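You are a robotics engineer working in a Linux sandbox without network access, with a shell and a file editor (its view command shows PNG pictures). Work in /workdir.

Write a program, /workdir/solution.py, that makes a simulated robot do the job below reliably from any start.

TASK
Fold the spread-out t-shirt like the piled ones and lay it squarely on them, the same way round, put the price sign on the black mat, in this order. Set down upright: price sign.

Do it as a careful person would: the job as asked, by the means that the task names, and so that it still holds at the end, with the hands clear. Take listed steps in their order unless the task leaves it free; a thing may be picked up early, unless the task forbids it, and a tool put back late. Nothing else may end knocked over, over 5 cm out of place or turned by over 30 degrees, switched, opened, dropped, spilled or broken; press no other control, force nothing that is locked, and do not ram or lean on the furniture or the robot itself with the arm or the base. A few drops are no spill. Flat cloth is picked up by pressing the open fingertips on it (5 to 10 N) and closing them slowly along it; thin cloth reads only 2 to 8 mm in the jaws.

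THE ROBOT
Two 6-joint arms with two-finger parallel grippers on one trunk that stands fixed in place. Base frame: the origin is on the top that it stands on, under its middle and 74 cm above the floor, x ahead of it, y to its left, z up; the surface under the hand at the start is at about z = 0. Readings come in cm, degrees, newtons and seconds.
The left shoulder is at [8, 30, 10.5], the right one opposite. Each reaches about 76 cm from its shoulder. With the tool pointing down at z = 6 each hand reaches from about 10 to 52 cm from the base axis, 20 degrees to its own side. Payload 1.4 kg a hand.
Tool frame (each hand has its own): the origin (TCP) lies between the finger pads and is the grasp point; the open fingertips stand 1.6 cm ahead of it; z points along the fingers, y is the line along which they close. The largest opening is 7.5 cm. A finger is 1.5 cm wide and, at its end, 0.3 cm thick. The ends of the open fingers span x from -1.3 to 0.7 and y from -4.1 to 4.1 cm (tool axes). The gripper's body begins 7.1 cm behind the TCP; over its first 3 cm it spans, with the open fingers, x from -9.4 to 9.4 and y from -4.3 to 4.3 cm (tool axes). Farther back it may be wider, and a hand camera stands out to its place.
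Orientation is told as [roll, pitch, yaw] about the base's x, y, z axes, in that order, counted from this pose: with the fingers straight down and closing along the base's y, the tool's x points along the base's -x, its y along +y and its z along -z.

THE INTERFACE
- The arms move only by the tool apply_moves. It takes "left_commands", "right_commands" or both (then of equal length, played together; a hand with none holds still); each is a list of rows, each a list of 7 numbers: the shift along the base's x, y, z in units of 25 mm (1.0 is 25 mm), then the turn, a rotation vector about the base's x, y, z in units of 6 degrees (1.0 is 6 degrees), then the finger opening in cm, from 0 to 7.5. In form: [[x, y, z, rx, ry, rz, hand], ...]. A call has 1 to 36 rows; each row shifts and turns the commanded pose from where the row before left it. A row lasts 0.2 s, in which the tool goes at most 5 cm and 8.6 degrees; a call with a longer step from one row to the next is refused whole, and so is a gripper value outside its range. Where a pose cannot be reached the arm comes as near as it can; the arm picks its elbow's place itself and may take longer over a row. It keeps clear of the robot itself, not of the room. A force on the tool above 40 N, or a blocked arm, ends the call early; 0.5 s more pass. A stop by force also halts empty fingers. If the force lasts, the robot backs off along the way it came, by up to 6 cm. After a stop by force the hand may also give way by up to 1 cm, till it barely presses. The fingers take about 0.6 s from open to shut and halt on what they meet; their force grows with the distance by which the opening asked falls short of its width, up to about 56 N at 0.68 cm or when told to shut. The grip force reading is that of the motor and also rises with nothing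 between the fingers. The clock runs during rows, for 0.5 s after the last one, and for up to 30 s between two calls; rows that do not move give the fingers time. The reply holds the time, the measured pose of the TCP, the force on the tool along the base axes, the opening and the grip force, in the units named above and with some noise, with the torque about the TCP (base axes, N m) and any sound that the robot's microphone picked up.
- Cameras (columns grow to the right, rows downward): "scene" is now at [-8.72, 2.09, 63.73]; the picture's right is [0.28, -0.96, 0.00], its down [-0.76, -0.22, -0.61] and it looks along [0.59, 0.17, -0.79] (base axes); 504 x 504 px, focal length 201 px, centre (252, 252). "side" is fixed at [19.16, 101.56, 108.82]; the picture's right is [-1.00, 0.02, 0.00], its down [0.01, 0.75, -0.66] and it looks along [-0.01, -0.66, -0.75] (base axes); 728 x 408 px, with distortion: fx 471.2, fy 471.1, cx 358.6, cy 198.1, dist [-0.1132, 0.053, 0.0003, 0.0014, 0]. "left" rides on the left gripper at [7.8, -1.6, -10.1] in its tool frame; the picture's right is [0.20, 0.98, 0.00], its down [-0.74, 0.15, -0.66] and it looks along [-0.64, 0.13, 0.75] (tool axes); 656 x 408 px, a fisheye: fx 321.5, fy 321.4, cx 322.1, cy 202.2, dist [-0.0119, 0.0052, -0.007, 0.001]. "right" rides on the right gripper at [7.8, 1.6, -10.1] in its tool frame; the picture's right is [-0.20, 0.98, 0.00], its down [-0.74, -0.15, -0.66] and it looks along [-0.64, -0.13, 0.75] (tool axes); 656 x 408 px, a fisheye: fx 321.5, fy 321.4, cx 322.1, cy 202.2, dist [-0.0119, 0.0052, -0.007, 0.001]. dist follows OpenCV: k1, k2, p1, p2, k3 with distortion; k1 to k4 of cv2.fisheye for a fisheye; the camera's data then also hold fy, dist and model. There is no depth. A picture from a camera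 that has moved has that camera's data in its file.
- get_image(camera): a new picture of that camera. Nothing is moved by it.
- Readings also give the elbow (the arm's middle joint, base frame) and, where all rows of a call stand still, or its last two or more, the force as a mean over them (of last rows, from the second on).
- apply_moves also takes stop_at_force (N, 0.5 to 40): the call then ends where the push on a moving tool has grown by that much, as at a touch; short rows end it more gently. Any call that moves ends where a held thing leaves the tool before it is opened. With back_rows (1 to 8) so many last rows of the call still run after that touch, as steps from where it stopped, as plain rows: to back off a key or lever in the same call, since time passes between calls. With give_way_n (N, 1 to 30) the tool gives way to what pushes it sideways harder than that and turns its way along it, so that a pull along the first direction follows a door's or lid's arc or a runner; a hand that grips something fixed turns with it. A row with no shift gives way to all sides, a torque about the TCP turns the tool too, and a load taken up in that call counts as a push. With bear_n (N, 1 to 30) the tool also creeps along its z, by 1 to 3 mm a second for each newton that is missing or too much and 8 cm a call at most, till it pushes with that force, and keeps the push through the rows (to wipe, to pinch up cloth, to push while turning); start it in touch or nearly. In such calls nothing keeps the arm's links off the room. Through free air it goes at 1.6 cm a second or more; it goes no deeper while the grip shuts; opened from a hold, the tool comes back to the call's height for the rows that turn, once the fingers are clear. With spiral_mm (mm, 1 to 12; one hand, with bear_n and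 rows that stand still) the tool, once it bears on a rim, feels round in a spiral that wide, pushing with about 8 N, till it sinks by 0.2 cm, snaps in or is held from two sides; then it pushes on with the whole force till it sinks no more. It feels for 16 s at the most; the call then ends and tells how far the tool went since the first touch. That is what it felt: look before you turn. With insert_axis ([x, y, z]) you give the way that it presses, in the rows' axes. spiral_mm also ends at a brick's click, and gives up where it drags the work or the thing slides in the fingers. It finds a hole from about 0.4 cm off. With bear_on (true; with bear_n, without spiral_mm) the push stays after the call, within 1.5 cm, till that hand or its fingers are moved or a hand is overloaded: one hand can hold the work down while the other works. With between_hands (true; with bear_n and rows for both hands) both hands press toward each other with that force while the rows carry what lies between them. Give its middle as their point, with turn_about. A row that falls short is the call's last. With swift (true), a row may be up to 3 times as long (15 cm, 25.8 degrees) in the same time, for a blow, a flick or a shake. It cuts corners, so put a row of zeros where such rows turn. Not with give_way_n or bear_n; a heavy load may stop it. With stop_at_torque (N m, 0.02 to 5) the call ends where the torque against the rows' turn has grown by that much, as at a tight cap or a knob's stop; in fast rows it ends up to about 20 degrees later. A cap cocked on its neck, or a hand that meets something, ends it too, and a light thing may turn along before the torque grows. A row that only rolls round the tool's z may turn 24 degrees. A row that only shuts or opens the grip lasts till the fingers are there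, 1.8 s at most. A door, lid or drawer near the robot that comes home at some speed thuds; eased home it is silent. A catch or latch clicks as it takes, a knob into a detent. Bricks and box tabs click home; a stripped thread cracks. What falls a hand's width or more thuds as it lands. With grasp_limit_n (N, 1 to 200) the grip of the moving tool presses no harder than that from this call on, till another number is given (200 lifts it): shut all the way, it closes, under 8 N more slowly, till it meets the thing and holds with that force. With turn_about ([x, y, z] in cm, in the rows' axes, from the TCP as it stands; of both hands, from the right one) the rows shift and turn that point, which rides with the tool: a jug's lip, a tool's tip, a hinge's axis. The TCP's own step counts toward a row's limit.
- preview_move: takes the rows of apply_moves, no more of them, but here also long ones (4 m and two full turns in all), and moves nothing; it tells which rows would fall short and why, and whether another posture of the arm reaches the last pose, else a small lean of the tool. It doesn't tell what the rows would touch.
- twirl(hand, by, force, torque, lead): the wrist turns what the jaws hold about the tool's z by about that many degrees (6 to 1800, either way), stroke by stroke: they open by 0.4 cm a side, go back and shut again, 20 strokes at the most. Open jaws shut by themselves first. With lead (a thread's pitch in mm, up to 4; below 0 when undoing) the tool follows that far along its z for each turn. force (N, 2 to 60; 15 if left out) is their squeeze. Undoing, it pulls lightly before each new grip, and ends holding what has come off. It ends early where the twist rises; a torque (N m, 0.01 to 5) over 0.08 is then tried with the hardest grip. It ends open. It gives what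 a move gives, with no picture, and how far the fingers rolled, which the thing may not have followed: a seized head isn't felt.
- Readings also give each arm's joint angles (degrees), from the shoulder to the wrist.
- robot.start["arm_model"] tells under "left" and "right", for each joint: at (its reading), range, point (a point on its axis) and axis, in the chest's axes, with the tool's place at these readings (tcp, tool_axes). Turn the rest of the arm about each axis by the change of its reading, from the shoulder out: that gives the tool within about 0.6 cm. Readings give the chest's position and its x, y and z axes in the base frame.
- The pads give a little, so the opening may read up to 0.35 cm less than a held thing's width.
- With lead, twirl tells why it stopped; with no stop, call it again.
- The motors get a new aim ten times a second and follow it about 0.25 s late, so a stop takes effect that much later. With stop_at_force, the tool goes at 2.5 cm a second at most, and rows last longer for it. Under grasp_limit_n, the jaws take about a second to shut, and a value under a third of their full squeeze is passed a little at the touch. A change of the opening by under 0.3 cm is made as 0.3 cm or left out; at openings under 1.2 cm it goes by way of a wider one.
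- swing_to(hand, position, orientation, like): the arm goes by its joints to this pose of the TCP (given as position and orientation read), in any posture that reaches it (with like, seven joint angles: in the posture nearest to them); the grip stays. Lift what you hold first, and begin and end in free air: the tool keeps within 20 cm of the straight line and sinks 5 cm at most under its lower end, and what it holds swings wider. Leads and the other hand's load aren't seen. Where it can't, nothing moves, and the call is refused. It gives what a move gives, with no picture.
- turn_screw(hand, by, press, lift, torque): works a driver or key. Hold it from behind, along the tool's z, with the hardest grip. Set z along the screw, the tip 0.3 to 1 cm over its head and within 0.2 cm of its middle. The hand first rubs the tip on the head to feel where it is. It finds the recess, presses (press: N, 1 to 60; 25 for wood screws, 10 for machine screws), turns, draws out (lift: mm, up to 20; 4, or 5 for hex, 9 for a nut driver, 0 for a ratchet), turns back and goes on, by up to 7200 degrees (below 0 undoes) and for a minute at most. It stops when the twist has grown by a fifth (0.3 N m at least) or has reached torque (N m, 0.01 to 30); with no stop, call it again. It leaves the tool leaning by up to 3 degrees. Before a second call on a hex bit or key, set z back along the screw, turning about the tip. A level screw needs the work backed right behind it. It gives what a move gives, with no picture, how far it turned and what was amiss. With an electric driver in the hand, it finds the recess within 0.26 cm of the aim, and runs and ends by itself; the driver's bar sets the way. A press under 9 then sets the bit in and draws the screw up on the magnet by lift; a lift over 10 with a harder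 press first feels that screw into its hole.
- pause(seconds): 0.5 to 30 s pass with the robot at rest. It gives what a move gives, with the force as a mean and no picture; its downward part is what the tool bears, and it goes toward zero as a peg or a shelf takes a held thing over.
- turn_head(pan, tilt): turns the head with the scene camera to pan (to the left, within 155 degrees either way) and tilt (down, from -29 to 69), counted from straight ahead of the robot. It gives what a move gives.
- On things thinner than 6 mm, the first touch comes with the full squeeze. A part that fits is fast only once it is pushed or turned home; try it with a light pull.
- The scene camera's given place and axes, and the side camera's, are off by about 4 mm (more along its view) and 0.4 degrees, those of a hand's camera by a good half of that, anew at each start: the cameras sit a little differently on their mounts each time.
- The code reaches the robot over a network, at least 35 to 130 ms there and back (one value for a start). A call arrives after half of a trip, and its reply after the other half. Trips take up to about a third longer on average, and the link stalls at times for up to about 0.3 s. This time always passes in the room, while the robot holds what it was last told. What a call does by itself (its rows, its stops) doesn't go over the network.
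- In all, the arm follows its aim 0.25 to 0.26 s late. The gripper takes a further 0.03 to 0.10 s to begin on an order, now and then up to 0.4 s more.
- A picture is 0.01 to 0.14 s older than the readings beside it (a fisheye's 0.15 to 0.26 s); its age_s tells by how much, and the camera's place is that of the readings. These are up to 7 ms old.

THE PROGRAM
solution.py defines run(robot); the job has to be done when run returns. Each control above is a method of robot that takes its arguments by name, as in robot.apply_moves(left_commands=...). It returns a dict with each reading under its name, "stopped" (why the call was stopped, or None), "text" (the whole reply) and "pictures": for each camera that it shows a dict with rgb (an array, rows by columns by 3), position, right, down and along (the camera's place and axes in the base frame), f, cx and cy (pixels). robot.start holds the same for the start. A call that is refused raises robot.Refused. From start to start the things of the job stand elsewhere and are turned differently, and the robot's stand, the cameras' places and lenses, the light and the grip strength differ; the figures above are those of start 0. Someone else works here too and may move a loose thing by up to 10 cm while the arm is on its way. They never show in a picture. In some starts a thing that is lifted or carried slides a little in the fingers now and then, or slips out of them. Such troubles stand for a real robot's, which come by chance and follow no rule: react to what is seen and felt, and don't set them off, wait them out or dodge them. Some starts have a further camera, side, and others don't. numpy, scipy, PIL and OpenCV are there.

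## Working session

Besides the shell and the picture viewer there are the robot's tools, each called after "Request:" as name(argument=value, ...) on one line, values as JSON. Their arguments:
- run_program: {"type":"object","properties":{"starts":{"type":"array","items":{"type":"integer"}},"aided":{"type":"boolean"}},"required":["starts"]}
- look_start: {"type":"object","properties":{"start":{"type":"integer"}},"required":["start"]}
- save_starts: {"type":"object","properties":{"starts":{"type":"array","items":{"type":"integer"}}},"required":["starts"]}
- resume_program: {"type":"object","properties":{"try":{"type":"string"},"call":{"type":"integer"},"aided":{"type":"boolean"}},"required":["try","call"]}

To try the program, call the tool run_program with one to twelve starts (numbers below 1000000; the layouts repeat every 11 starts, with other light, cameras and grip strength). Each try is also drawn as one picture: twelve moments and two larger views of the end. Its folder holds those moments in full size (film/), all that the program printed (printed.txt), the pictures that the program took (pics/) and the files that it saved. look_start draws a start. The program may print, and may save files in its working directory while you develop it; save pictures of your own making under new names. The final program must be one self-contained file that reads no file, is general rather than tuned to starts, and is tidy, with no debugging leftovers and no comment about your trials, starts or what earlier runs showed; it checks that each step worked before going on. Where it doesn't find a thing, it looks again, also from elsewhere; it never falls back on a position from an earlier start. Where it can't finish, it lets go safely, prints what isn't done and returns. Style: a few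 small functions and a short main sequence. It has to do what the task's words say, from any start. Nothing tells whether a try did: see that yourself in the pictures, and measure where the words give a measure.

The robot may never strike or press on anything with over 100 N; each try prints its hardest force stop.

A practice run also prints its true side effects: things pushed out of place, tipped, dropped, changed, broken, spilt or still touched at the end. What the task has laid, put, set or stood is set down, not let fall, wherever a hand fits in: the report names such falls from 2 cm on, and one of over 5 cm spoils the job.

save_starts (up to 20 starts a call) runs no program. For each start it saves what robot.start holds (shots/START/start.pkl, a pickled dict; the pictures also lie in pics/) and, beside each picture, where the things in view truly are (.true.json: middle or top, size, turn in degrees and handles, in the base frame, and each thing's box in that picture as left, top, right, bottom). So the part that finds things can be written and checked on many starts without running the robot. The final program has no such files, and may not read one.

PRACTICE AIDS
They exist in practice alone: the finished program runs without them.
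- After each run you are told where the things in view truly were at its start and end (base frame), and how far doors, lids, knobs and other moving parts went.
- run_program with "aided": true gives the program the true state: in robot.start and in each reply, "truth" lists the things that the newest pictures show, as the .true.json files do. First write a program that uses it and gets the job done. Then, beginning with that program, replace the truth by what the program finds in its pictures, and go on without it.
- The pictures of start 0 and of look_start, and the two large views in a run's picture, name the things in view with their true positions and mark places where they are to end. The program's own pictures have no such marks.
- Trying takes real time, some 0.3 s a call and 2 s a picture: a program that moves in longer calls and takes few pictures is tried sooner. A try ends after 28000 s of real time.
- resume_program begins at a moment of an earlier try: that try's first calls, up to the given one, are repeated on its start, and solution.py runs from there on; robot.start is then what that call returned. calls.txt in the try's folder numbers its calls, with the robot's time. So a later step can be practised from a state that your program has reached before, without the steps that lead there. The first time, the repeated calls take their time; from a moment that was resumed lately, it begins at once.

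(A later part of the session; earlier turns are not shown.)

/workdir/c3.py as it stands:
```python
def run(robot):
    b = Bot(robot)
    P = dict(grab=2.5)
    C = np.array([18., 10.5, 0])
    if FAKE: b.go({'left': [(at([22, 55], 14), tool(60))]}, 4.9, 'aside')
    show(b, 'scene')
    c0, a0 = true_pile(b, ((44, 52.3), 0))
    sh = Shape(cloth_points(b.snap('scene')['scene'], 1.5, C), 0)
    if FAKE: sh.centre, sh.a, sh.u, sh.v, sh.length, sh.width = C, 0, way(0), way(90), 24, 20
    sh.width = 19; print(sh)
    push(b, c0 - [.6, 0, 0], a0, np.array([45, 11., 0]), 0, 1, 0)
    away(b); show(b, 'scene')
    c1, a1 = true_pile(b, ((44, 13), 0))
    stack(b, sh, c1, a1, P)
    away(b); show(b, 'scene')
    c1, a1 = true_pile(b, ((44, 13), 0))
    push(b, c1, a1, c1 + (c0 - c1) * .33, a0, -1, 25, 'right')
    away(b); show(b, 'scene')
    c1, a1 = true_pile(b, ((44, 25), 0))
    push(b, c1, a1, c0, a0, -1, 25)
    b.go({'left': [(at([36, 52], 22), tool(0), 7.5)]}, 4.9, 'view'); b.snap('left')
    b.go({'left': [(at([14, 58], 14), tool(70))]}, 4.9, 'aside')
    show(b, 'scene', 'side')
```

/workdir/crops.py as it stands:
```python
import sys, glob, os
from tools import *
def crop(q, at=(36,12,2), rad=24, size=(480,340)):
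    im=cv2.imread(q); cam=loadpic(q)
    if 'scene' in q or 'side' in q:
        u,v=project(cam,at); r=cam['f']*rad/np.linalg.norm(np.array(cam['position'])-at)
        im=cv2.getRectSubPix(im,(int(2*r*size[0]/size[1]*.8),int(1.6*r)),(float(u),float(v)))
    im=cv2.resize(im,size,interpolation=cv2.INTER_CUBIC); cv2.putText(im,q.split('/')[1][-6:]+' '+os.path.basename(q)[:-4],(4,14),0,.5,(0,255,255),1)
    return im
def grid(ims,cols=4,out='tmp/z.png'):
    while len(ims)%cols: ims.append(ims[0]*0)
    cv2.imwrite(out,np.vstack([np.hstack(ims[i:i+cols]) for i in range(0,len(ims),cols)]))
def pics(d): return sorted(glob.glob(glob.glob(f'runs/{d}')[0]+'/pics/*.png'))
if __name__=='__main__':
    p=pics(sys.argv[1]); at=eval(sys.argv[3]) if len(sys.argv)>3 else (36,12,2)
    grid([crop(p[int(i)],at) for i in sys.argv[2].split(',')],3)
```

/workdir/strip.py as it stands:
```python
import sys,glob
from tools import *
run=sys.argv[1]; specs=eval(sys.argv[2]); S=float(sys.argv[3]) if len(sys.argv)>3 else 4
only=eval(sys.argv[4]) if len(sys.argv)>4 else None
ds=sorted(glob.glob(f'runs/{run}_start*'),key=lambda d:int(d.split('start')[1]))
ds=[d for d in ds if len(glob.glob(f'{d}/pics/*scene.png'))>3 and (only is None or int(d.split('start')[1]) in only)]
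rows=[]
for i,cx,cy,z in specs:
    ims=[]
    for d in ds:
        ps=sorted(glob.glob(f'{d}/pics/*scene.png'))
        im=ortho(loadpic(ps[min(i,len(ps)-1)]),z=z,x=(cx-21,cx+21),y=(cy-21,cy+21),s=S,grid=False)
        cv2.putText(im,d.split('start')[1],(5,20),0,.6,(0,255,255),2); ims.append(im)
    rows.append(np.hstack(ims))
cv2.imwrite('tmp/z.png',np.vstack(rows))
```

View /workdir/tmp/z.png

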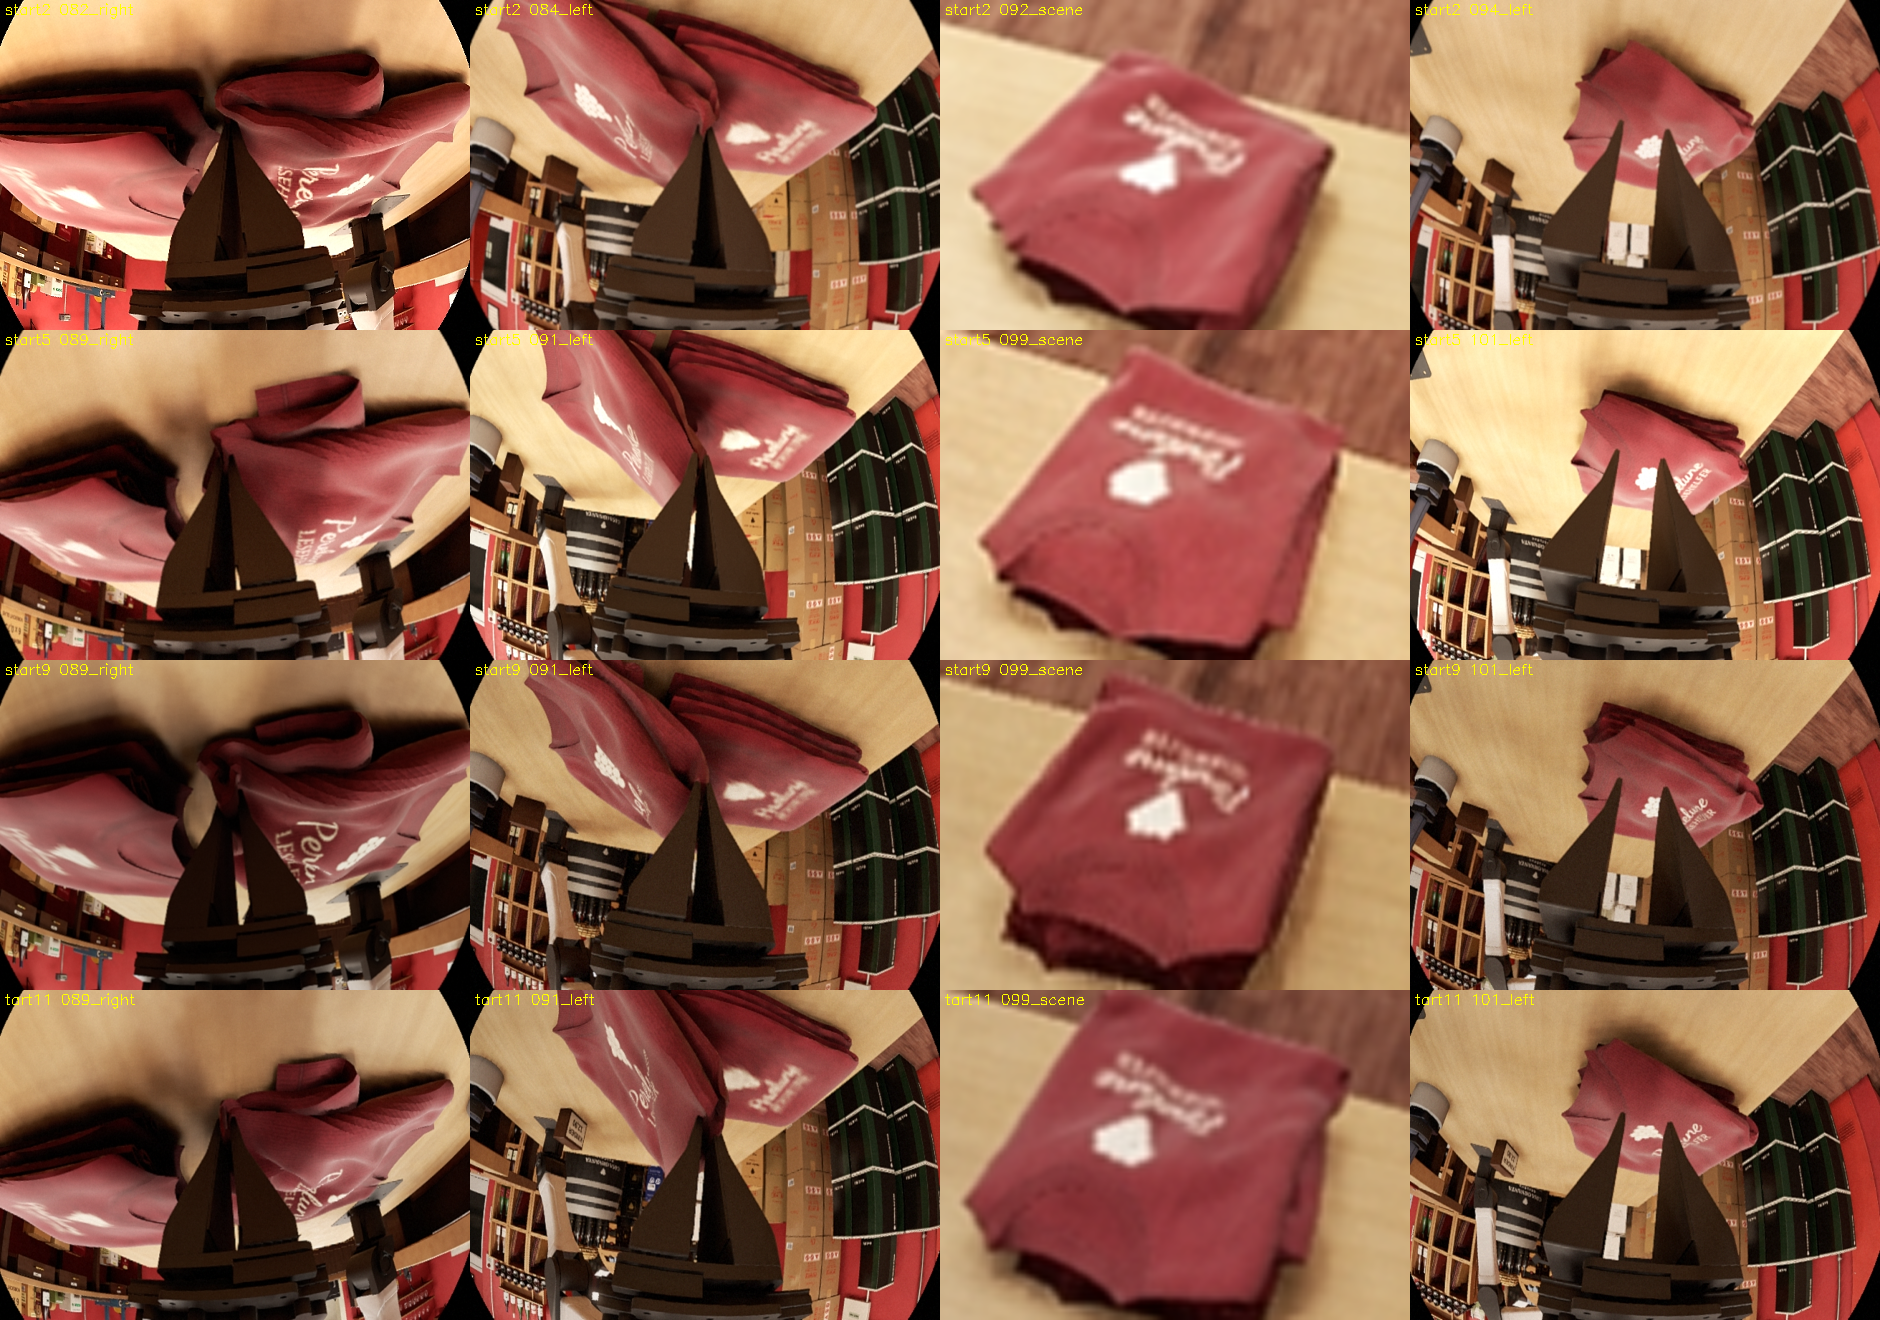

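```bash
cd /workdir && python strip.py 007 "[(2,32,8,1),(3,32,8,1),(4,32,8,1),(5,32,8,1),(6,32,8,1)]" 4.5; sed -n '/^def run/,$p' runs/007_start0/solution.py; grep -E "^(down|spin)" runs/007_start[012]/printed.txt runs/007_start[012]/log.txt 2>/dev/null| cut -c1-200
```

```text
def run(robot):
    b = Bot(robot)
    key = round(robot.start['pictures']['scene']['f'])
    P = dict(width=4.5, taut=.4, drag=1.5, inset=2., grip='along', hw=4.5, hf=6, axis=True, htaut=.4)
    P.update({201: {}, 230: dict(axis=False), 250: dict(grip='across', inset=.7, hw=4.), 244: dict(hw=6.5, inset=1.8, hf=8), 246: dict(hw=3.5, width=3.5, inset=2.5),
              213: dict(grip='across', inset=2.5, hw=4., drag=3), 209: dict(htaut=0, drag=0, inset=3), 220: dict(htaut=1, drag=3, width=5.5, hf=9)}[key])
    print(P)
    sh = look(b, 5, ((35, 11), 5, 44.5, 33.3)); c, a = sh.centre, sh.a
    A, C = 53., np.array([34., 8, 0])
    def spots(c, a, z):
        u, v = way(a), way(a + 90)
        return {'left': (at(c + 12 * u + 10 * v, z), tool(a)), 'right': (at(c - 14 * u - 11 * v, z), tool(a))}
    b.go({s: [(at(p, 9), t, 6.), (at(p, .5), t)] for s, (p, t) in spots(c, a, 0).items()}, 4.5, 'down')
    b.send({s: [[0] * 6 + [6.]] * 4 for s in HOME}, bear_n=3)
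    z = {s: b.pose(s)[0][2] for s in HOME}
    b.go({s: [spots(c + (C - c) * k, a + (A - a) * k, z[s])[s] for k in np.linspace(0, 1, 11)[1:]] for s in HOME}, 4., 'spin', bear_n=3)
    b.go({s: [(at(p, 8), t)] for s in HOME for p, t in [b.pose(s)]}, 4., 'up')
    sh = look(b, A, (C, 50, 44.5, 33.3))
    flap = (sh.width - 19.4) / 2
    drape(b, sh, -1, flap, 2.5, P)
    sh = look(b, sh.a, (C + (-.8, 1.8, 0), 50, 44.5, 26.3))
    drape(b, sh, 1, flap, P['drag'], P)
    sh = look(b, sh.a, (C + (1, -1, 0), 50, 44.5, 19), 1.)
    half(b, sh, P)
    sh = look(b, 35, (C + (1, -1, 0), 35, 22.5, 19), 1.5)
    b.snap('side')
runs/007_start0/log.txt:down 4s  |l e[-1.1 -0.2  1. ] F[0 1 0] g6.00 |r e[-0.5 -1.1  0.7] F[ 0 -1  2] g6.00
runs/007_start0/log.txt:spin 8s  |l e[ 1.1  0.3 -0.3] F[5 2 5] g6.00 |r e[-0.9  0.2 -0.2] F[-7 -3  4] g6.00
runs/007_start1/log.txt:down 4s  |l e[-0.9 -0.2  0.8] F[0 0 2] g6.01 |r e[-0.4 -1.1  0.8] F[0 0 0] g6.01
runs/007_start1/log.txt:spin 8s  |l e[ 0.9 -0.4 -0.3] F[ 6 -1  6] g5.99 |r e[-1.  -0.1 -0.5] F[-6 -3  3] g6.01
runs/007_start2/log.txt:down 4s  |l e[-1.4  0.   0.9] F[0 0 1] g6.01 |r e[-0.6 -1.1  0.7] F[1 1 1] g6.01
runs/007_start2/log.txt:spin 8s  |l e[ 1.  -0.3 -0.3] F[6 0 7] g6.01 |r e[-1.   0.  -0.2] F[-7 -3  4] g6.01
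```

View /workdir/tmp/z.png

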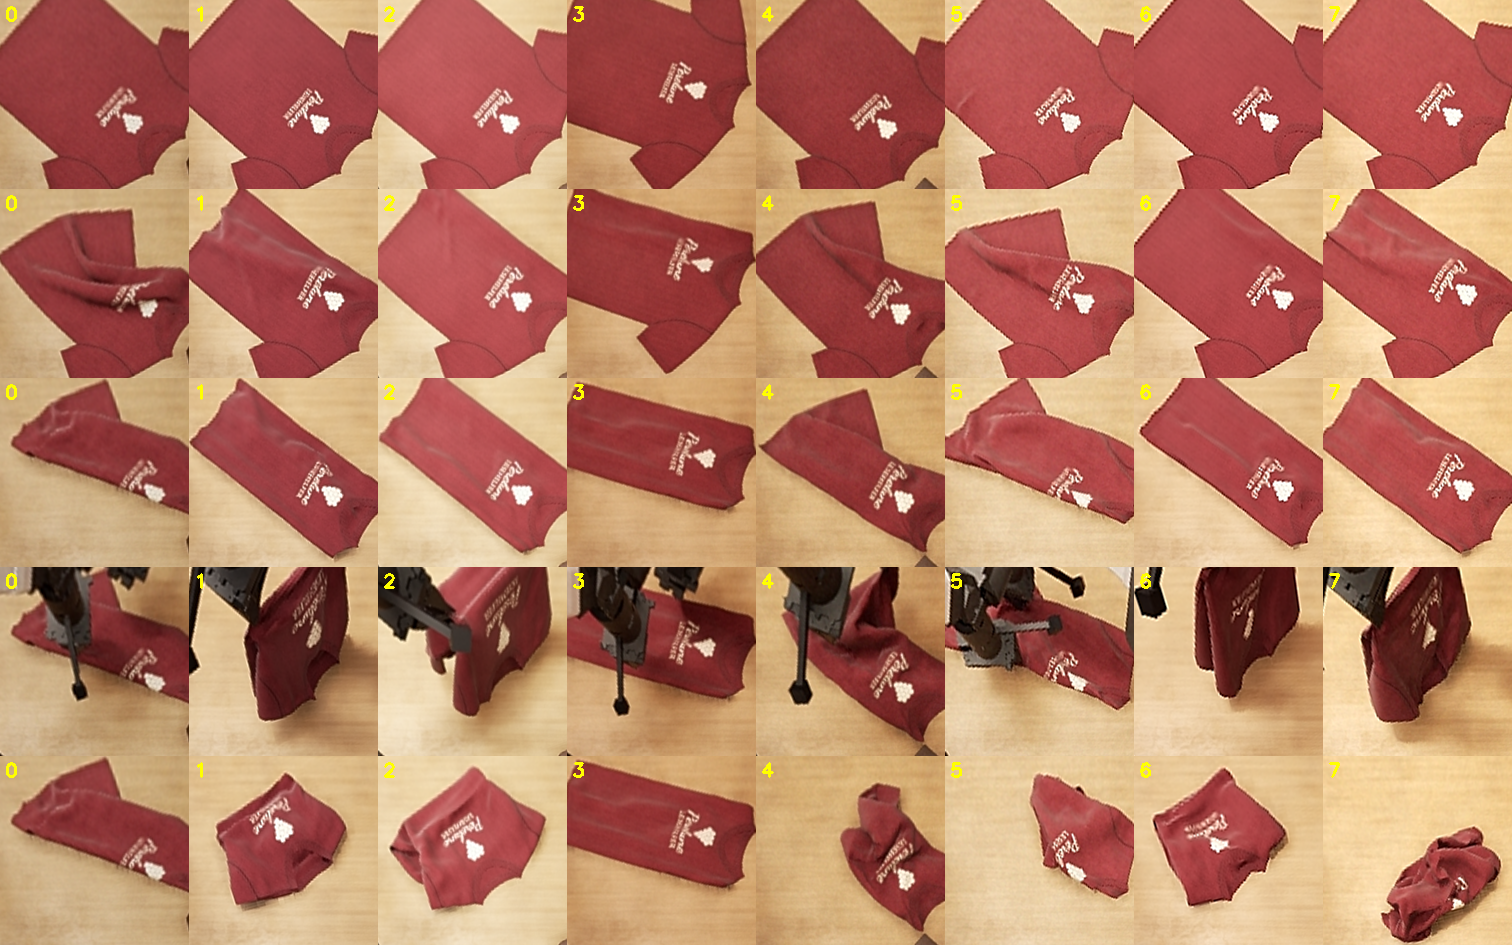

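```bash
cd /workdir && for r in 006 008; do sed -n '/^def run/,$p' runs/${r}_start3/solution.py | head -24; grep -hE "^(down|spin|slide)" runs/${r}_start3/printed.txt | cut -c1-200; done; python - <<'E'
from crops import *
ims=[]
for r in ('006','008','009'):
    p=[q for q in pics(f'{r}_start3') if 'scene' in q]
    ims+=[crop(q,(32,8,2),28,(420,300)) for q in (p+[p[-1]]*3)[:3]]
grid(ims,3)
E
```

```text
def run(robot):
    b = Bot(robot)
    cam = b.snap('scene')['scene']
    key = round(cam['f'])
    P = dict(width=7.5, force=7, H=24)
    P.update({244: {}, 209: dict(width=5.)}.get(key, {}))
    c, a, L, W = red_strip(cam) if not FAKE else (np.array([37.5, 8, 0]), 71, 45, 19)
    print(P, c, a, L, W)
    p = c + way(a) * .8; u = way(a); T = tool(a - 90); b.level = True
    b.go({'right': [(at(p, 5), T, P['width'])], 'left': [(at([36, 38], 12), tool(-60))]}, 4.9, 'hover')
    b.snap('right')
    b.pinch({'right': (p, T)}, P['width'], P['force'])
    b.snap('right', 'scene')
    b.go({'right': [(at(p - 2 * u, 13), T)]}, 3., 'lift')
    b.snap('right', 'scene', 'side', 'left')
    b.go({'right': [(at(p - 8 * u, 24), T), (at(p - 22 * u, 25), T)]}, 3., 'lift2')
    b.snap('right', 'scene', 'side', 'left')
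    b.go({'right': [(at(p - 16 * u, 17), T), (at(p - 8 * u, 9), T)]}, 2., 'lay1')
    b.snap('right', 'scene', 'side')
    b.go({'right': [(at(p, 2), T)]}, 2., 'lay2')
    b.snap('right', 'scene')
    p, t = b.pose('right')
    b.go({'right': [(p, t, 3.), (p + 2 * u + 2 * UP, t), (p + 3 * u + 7 * UP, t)]}, 2., 'off')
    b.level = False
def run(robot):
    b = Bot(robot)
    r = robot.preview_move(right_commands=[[0, 0, 0, 0, 0, 0, 5]]); print({k: v for k, v in r.items() if k != 'pictures'})
    b.go({'right': [(at([30, -33], 1), tool(0), 4.5)]}, 3.)
    r = robot.apply_moves(right_commands=[[0, 0, 0, 0, 0, 0, 4.5]] * 5, bear_n=6); print(r['text']); print(r.keys())
    r = robot.preview_move(right_commands=[[0, 0, 0, 0, 0, 0, 5]]); print(r['text'])
    r = robot.preview_move(right_commands=[[20, 0, 0, 0, 0, 0, 5]]); print(r['text'])Traceback (most recent call last):
  File "<stdin>", line 5, in <module>
IndexError: list index out of range
```

View /workdir/tmp/z.png

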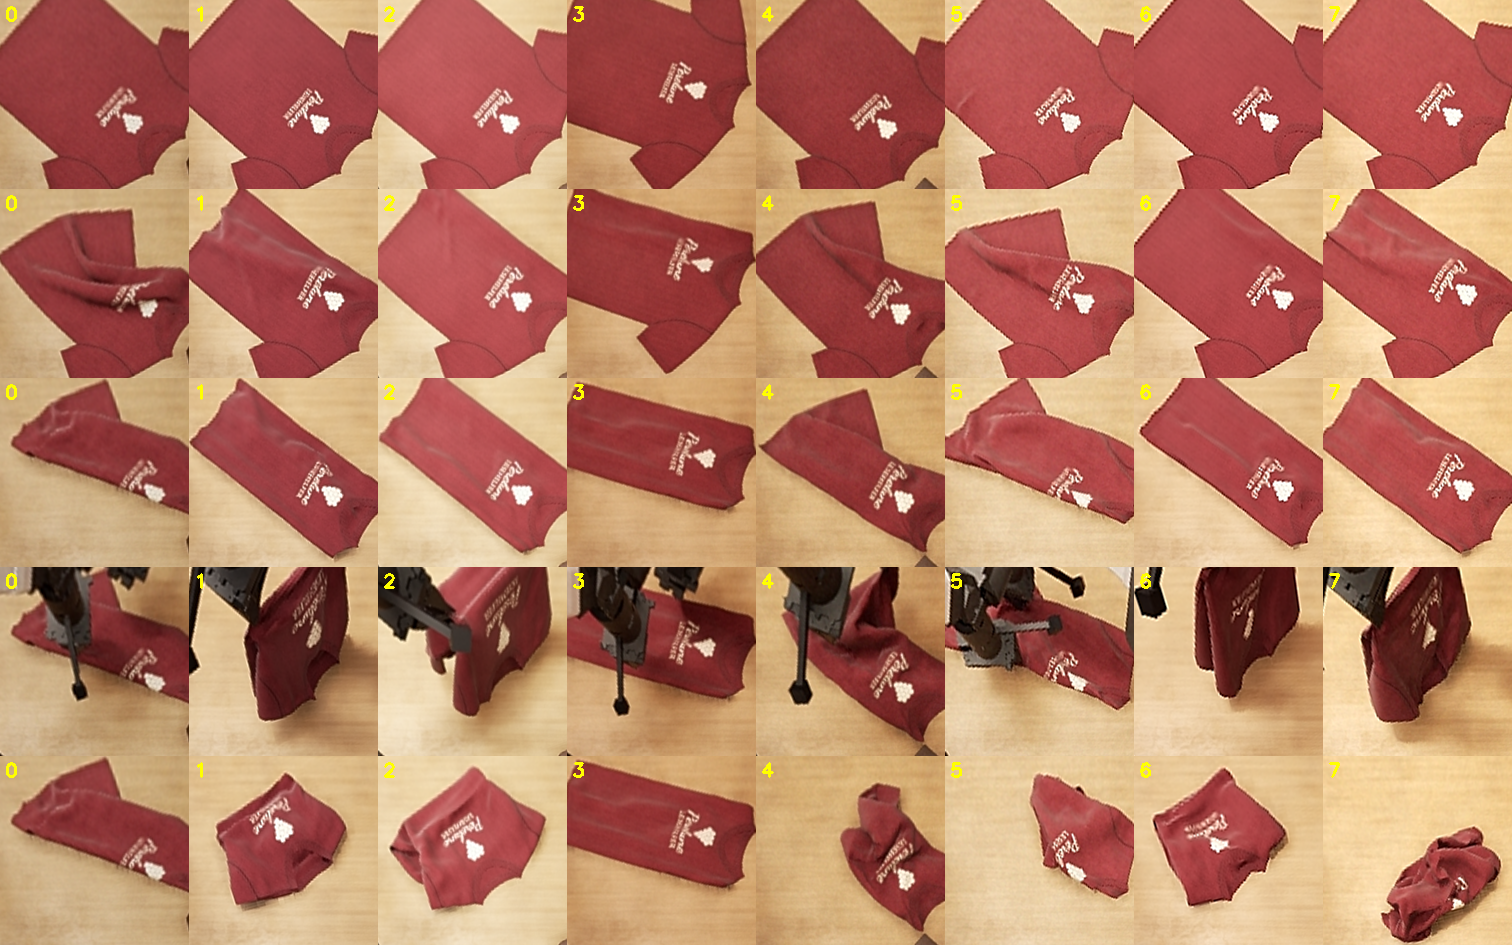

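```bash
cd /workdir && for r in 010 011 012 013 014; do echo == $r; sed -n '/^def run/,$p' runs/${r}_start3/solution.py | grep -nE "slide|shift" | cut -c1-220; grep -hE "^(down|spin|slide)" runs/${r}_start3/printed.txt | cut -c1-200; done; python - <<'E'
from crops import *
ims=[]
for r in ('012','013'):
    p=[q for q in pics(f'{r}_start3') if 'scene' in q]
    ims+=[crop(q,(32,8,2),28,(420,300)) for q in (p+[p[-1]]*4)[:4]]
grid(ims,4)
E
```

```text
== 010
8:    b.go({'left': [(at(C, z), tool(-3))]}, 2., 'slide', bear_n=3)
down 94s  |l [36.5 13.3  3.2] e[-0.8  0.1  0.7] r[0 2 0] F[-1  0  1] g7.50
slide 97s  |l [43.5 26.   0.9] e[-0.5 -1.  -0.6] r[0 0 4] F[-8 -1  4] g7.50
== 011
8:    b.go({'left': [(at([29, 22], z), tool(15)), (at(C, z), tool(2))]}, 2., 'slide', bear_n=3)
down 94s  |l [36.6 13.1  3.2] e[-0.8  0.1  0.7] r[0 2 0] F[0 0 2] g7.50
slide 98s  |l [26.3 29.2  1. ] e[ 0.8 -0.8 -0.5] r[-1 -1  3] F[ 4 -3  5] g7.50
== 012
8:    b.go({'left': [(at(C, z), tool(-4))]}, 2., 'slide', bear_n=3)
13:    b.go({'left': [(at(PILE - [0, 8, 0], z), tool(0))]}, 1.5, 'slide', bear_n=3)
down 94s  |l [36.6 13.1  3.2] e[-0.8  0.1  0.7] r[0 2 0] F[0 0 2] g7.50
slide 98s  |l [20.1  7.1  1.2] e[ 1.1 -0.9 -0.2] r[-1 -1  3] F[ 4 -2  6] g7.50
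slide 105s  |l [43.4 45.5  4. ] e[-0.4  1.   0.5] r[2 1 1] F[8 6 4] g7.50
== 013
5:    slide(b, sh, np.array([33., 3, 0]), -7, {"left": (14, 5), "right": (-12, -5)}, 1.)
down 60s  |l [35.4 20.9  1.5] e[-1.2  0.7  0.5] r[ 0  3 -3] F[0 1 2] g6.03 |r [37.4 -7.3  1.8] e[-0.8  0.3  0.8] r[-1  3  0] F[ 0 -1  2] g6.03
spin 65s  |l [47.2  7.1  0.5] e[-0.3  0.9  0.7] r[ 0  0 -1] F[-4  5  6] g6.03 |r [20.6 -0.2  0.9] e[0.1 0.3 0.9] r[1 0 2] F[5 2 7] g6.00
down 73s  |l [43.8 65.1  1.5] e[-0.2  0.2  0.4] r[ 0  1 -2] F[3 4 2] g7.50
== 014
8:    b.go({'left': [(at([24, 23], z), tool(90)), (at([21, 32], z), tool(92)), (at([20.5, 50], z), tool(90))]}, 2.5, 'slide', bear_n=3)
10:    b.go({'left': [(at([16.5, 55], z), tool(70)), (at([16.5, 55], z), tool(10)), (at([19.5, 52.3], z), tool(-5))]}, 2.5, 'slide', bear_n=3)
down 94s  |l [36.6 13.1  3.2] e[-0.8  0.1  0.7] r[0 2 0] F[0 0 2] g7.50
slide 100s  |l [20.3 46.   1.4] e[-0.2 -4.  -0.1] r[-9  1  3] F[-1 -8  4] g7.50
slide 103s  |l [18.5 52.8  1.6] e[-1.   0.5  0.1] r[2 3 4] F[1 4 4] g7.50
```

View /workdir/tmp/z.png

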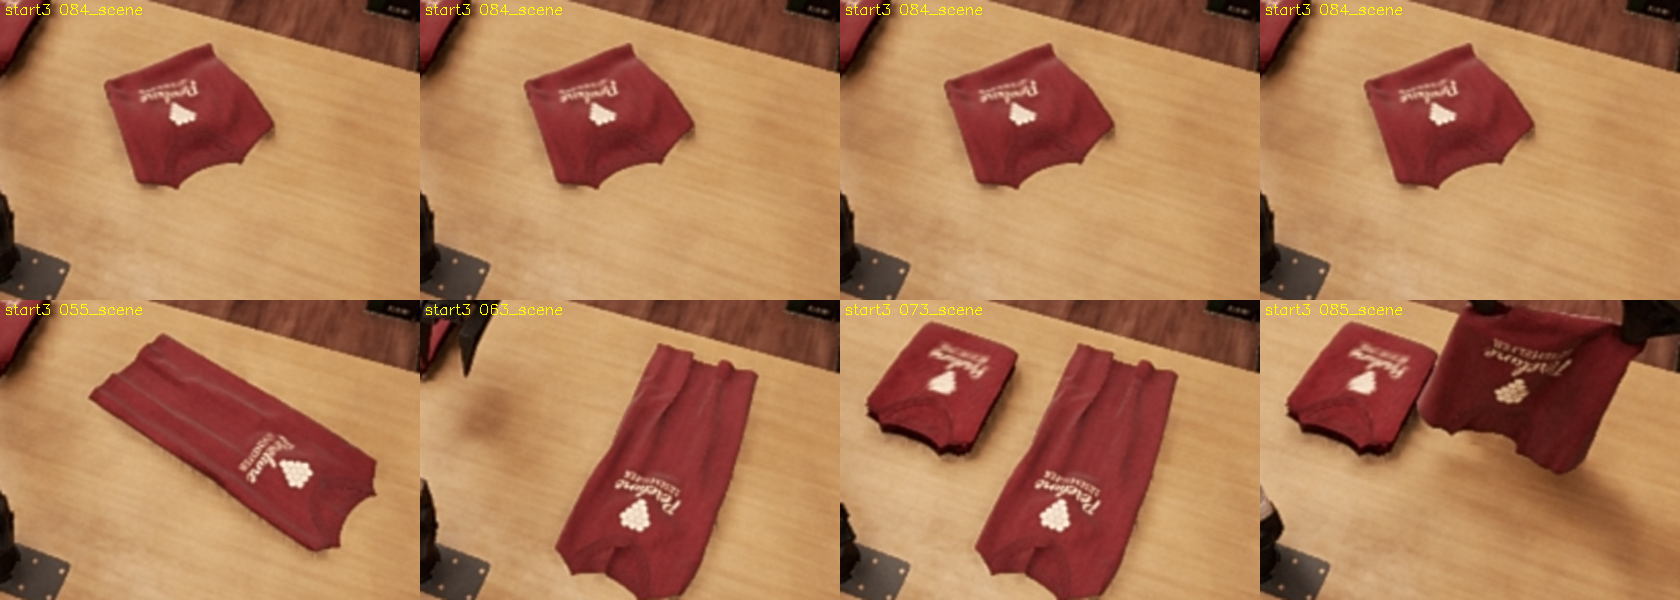

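```bash
cd /workdir; ls; wc -l lib.py vis.py c0.py c2.py c3.py; cat quiet.py lib.py
```

```text
c0.py
c1.py
c2.py
c3.py
chk.py
crops.py
e1.py
e10.py
e2.py
e3.py
e4.py
e5.py
e6.py
e7.py
e8.py
e9.py
fake.py
kin.py
lib.py
pics
quiet.py
runs
sheet.py
shots
solution.py
start0
steps.py
strip.py
tmp
tools.py
tops.py
vis.py
  122 lib.py
   54 vis.py
  113 c0.py
   37 c2.py
   23 c3.py
  349 total
import builtins
_log = open('log.txt', 'w', buffering=1)
def print(*a, **k): builtins.print(*a, file=_log, **k)
import time
import cv2
import numpy as np
from scipy.spatial.transform import Rotation as Rot

TIP = 1.6
UP = np.array([0., 0., 1.])
DOWN = Rot.from_matrix(np.diag([-1., 1., -1.]))
np.set_printoptions(precision=1, suppress=True, linewidth=200)

def way(deg):
    return np.array([np.cos(np.radians(deg)), np.sin(np.radians(deg)), 0.])

def heading(v):
    return np.degrees(np.arctan2(v[1], v[0]))

def tool(yaw, tilt=0., toward=None):
    toward = yaw if toward is None else toward
    return Rot.from_rotvec(way(toward - 90) * np.radians(tilt)) * Rot.from_rotvec(UP * np.radians(yaw)) * DOWN

def at(p, z):
    return np.array([p[0], p[1], z], float)

MODEL = {"left": {"point": [[6.0, 30.0, -4.09], [8.0, 29.98, 0.0], [8.0, 29.98, 0.0], [19.24, 29.88, 23.89], [44.44, 29.66, 24.98], [48.3, 29.63, 17.53], [44.3, 29.63, 14.05]], "axis": [[0.0, 0.0, -1.0], [0.0089, 1.0, 0.0], [0.0, 0.0, 0.0], [0.0089, 1.0, 0.0], [0.0089, 1.0, 0.0], [0.9999, -0.0089, -0.0126], [0.0127, 0.01, 0.9999]], "tcp": [39.74, 29.48, 1.01], "tool_axes": [[-0.9999, -0.0037, 0.0128], [-0.0038, 0.9999, -0.0099], [-0.0127, -0.01, -0.9999]]}, "right": {"point": [[6.0, -30.0, -4.09], [8.0, -29.98, 0.0], [8.0, -29.98, 0.0], [19.5, -29.86, 23.77], [44.65, -29.61, 25.65], [48.46, -29.58, 18.18], [44.44, -29.57, 14.72]], "axis":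 [[0.0, 0.0, 1.0], [-0.01, 1.0, 0.0], [0.0, 0.0, 0.0], [-0.01, 1.0, 0.0], [-0.01, 1.0, 0.0], [-0.9998, -0.01, 0.0187], [-0.0188, 0.0119, -0.9998]], "tcp": [39.8, -29.39, 1.71], "tool_axes": [[-0.9998, 0.006, 0.0189], [0.0062, 0.9999, 0.0118], [-0.0188, 0.0119, -0.9998]]}}

class Arm:
    def __init__(self, model, chest):
        self.foot, shoulder, _, elbow, pitch, swivel, roll = np.array(model['point']) + chest
        centre = roll + np.array(model['axis'][6]) * np.dot(swivel - roll, model['axis'][6])
        self.offset = np.array(model['tool_axes']) @ (centre - model['tcp'] - chest) - UP * TIP
        self.upper, self.fore, self.neck = (np.linalg.norm(d) for d in (elbow - shoulder, pitch - elbow, centre - pitch))
        self.out, self.height = np.linalg.norm((shoulder - self.foot)[:2]), shoulder[2]

    def lean(self, tip, turn, level=False):
        outward = way(heading(tip - self.foot))
        axis = np.cross(turn.apply(UP), outward)
        if level and abs(np.dot(axis, turn.apply([0, 1, 0]))) > .6 * np.linalg.norm(axis):
            axis = turn.apply([0, 1, 0]) * np.dot(axis, turn.apply([0, 1, 0]))
        turns = Rot.from_rotvec(np.radians(np.arange(85.))[:, None] * axis / np.linalg.norm(axis)) * turn
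        wrist, along = tip + turns.apply(self.offset) - at(self.foot, self.height), turns.apply(UP)
        radius = np.hypot(wrist[:, 0], wrist[:, 1])
        slope = np.arctan2(along[:, 2], (along * wrist)[:, :2].sum(1) / radius)
        slope = np.where(slope > 2, slope - 2 * np.pi, slope)
        r, z = radius - self.out - self.neck * np.cos(slope), wrist[:, 2] - self.neck * np.sin(slope)
        span = np.hypot(r, z)
        bend = np.arccos(np.clip((span ** 2 + self.fore ** 2 - self.upper ** 2) / (2 * span * self.fore), -1, 1))
        fits = (span < self.upper + self.fore - 1) & (np.degrees(np.arctan2(z, r) - bend - slope) < 98)
        return turns[int(np.argmax(fits))]

class Bot:
    def __init__(self, robot):
        self.robot, self.now, self.truth = robot, robot.start, None
        self.arms = {s: Arm(m, np.array(robot.start['chest position'])) for s, m in robot.start.get('arm_model', MODEL).items()}
        self.aim = {s: self.pose(s) for s in self.arms}
        self.grip = {s: float(np.clip(self.now[s + '_opening'], 0, 7.5)) for s in self.arms}
        self.grip = {s: 0. if g < 1 and self.now[s + '_grasp_force'] > 10 else g for s, g in self.grip.items()}

    def pose(self, s):
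        turn = Rot.from_euler('xyz', self.now[s + '_orientation'], degrees=True) * DOWN
        return np.array(self.now[s + '_position']) + turn.apply(UP) * TIP, turn

    def log(self, tag, sides, goal=None):
        r = self.now
        print(f"{tag} {r['time_s']:.0f}s", r['stopped'] or '', *[
            f"|{s[0]} {self.pose(s)[0]}" + (f" e{self.pose(s)[0] - goal[s][0]} r{np.degrees((self.pose(s)[1] * self.aim[s][1].inv()).as_rotvec()).round().astype(int)}" if goal else '') + f" F{np.array(r[s+'_wrist_force']).round().astype(int)} g{r[s+'_opening']:.2f}" for s in sides])

    def send(self, rows, **options):
        if 'bear_n' in options:
            options['insert_axis'] = [0, 0, -1]
        count = len(next(iter(rows.values())))
        for part in np.array_split(np.arange(count), -(-count // 36)):
            self.now = self.robot.apply_moves(**{s + '_commands': np.array(r, float)[part].tolist() for s, r in rows.items()}, **options)
            notes = [l for l in self.now['text'].splitlines() if not l.startswith(('time_s', 'left_', 'right_', 'chest', 'head pan', 'left joints', 'right joints'))]
            for line in notes:
                print('      note:', line[:300])
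            self.grip.update({s: r[part[-1]][6] for s, r in rows.items()})
            if self.now['stopped'] or notes:
                self.aim.update({s: self.pose(s) for s in rows})
                return False
        if 'bear_n' in options:
            self.aim.update({s: (at(self.aim[s][0], self.pose(s)[0][2] - 1), self.aim[s][1]) for s in rows})
        return True

    def go(self, paths, step=4., tag='go', fine=False, **options):
        rows = {s: [] for s in paths}
        last = {s: self.aim[s] + (self.grip[s],) for s in paths}
        slack = {s: self.aim[s][0] - self.pose(s)[0] if fine else 0 for s in paths}
        for i in range(len(next(iter(paths.values())))):
            goal = {s: (p[i][0] + slack[s], p[i][1], p[i][2] if len(p[i]) > 2 else last[s][2]) for s, p in paths.items()}
            for n in range(max(1, int(max(np.linalg.norm(goal[s][0] - last[s][0]) for s in paths) / step)), 200):
                new, ends, worst = {s: [] for s in paths}, dict(self.aim), 0
                for s in paths:
                    swing = (goal[s][1] * last[s][1].inv()).as_rotvec()
                    for k in np.arange(1, n + 1) / n:
                        tip = last[s][0] + (goal[s][0] - last[s][0]) * k
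                        turn = self.arms[s].lean(tip, Rot.from_rotvec(swing * k) * last[s][1])
                        shift = tip - ends[s][0] - (turn.apply(UP) - ends[s][1].apply(UP)) * TIP
                        twist = np.degrees((turn * ends[s][1].inv()).as_rotvec())
                        new[s].append([*shift / 2.5, *twist / 6, goal[s][2]])
                        ends[s] = tip, turn
                        worst = max(worst, np.linalg.norm(shift) / step, np.linalg.norm(twist) / 8.5)
                        if worst > 1: break
                if worst <= 1:
                    break
            else:
                raise RuntimeError('no path')
            for s in paths:
                rows[s] += new[s]
            last, self.aim = goal, ends
        done = self.send(rows, **options)
        self.log(tag, paths, {s: p[-1] for s, p in paths.items()})
        return done

    def snap(self, *cameras):
        out = {}
        for c in cameras:
            try:
                reply = self.robot.get_image(camera=c)
                out[c], self.truth = reply['pictures'][c], reply.get('truth')
            except self.robot.Refused:
                pass
        return out
```

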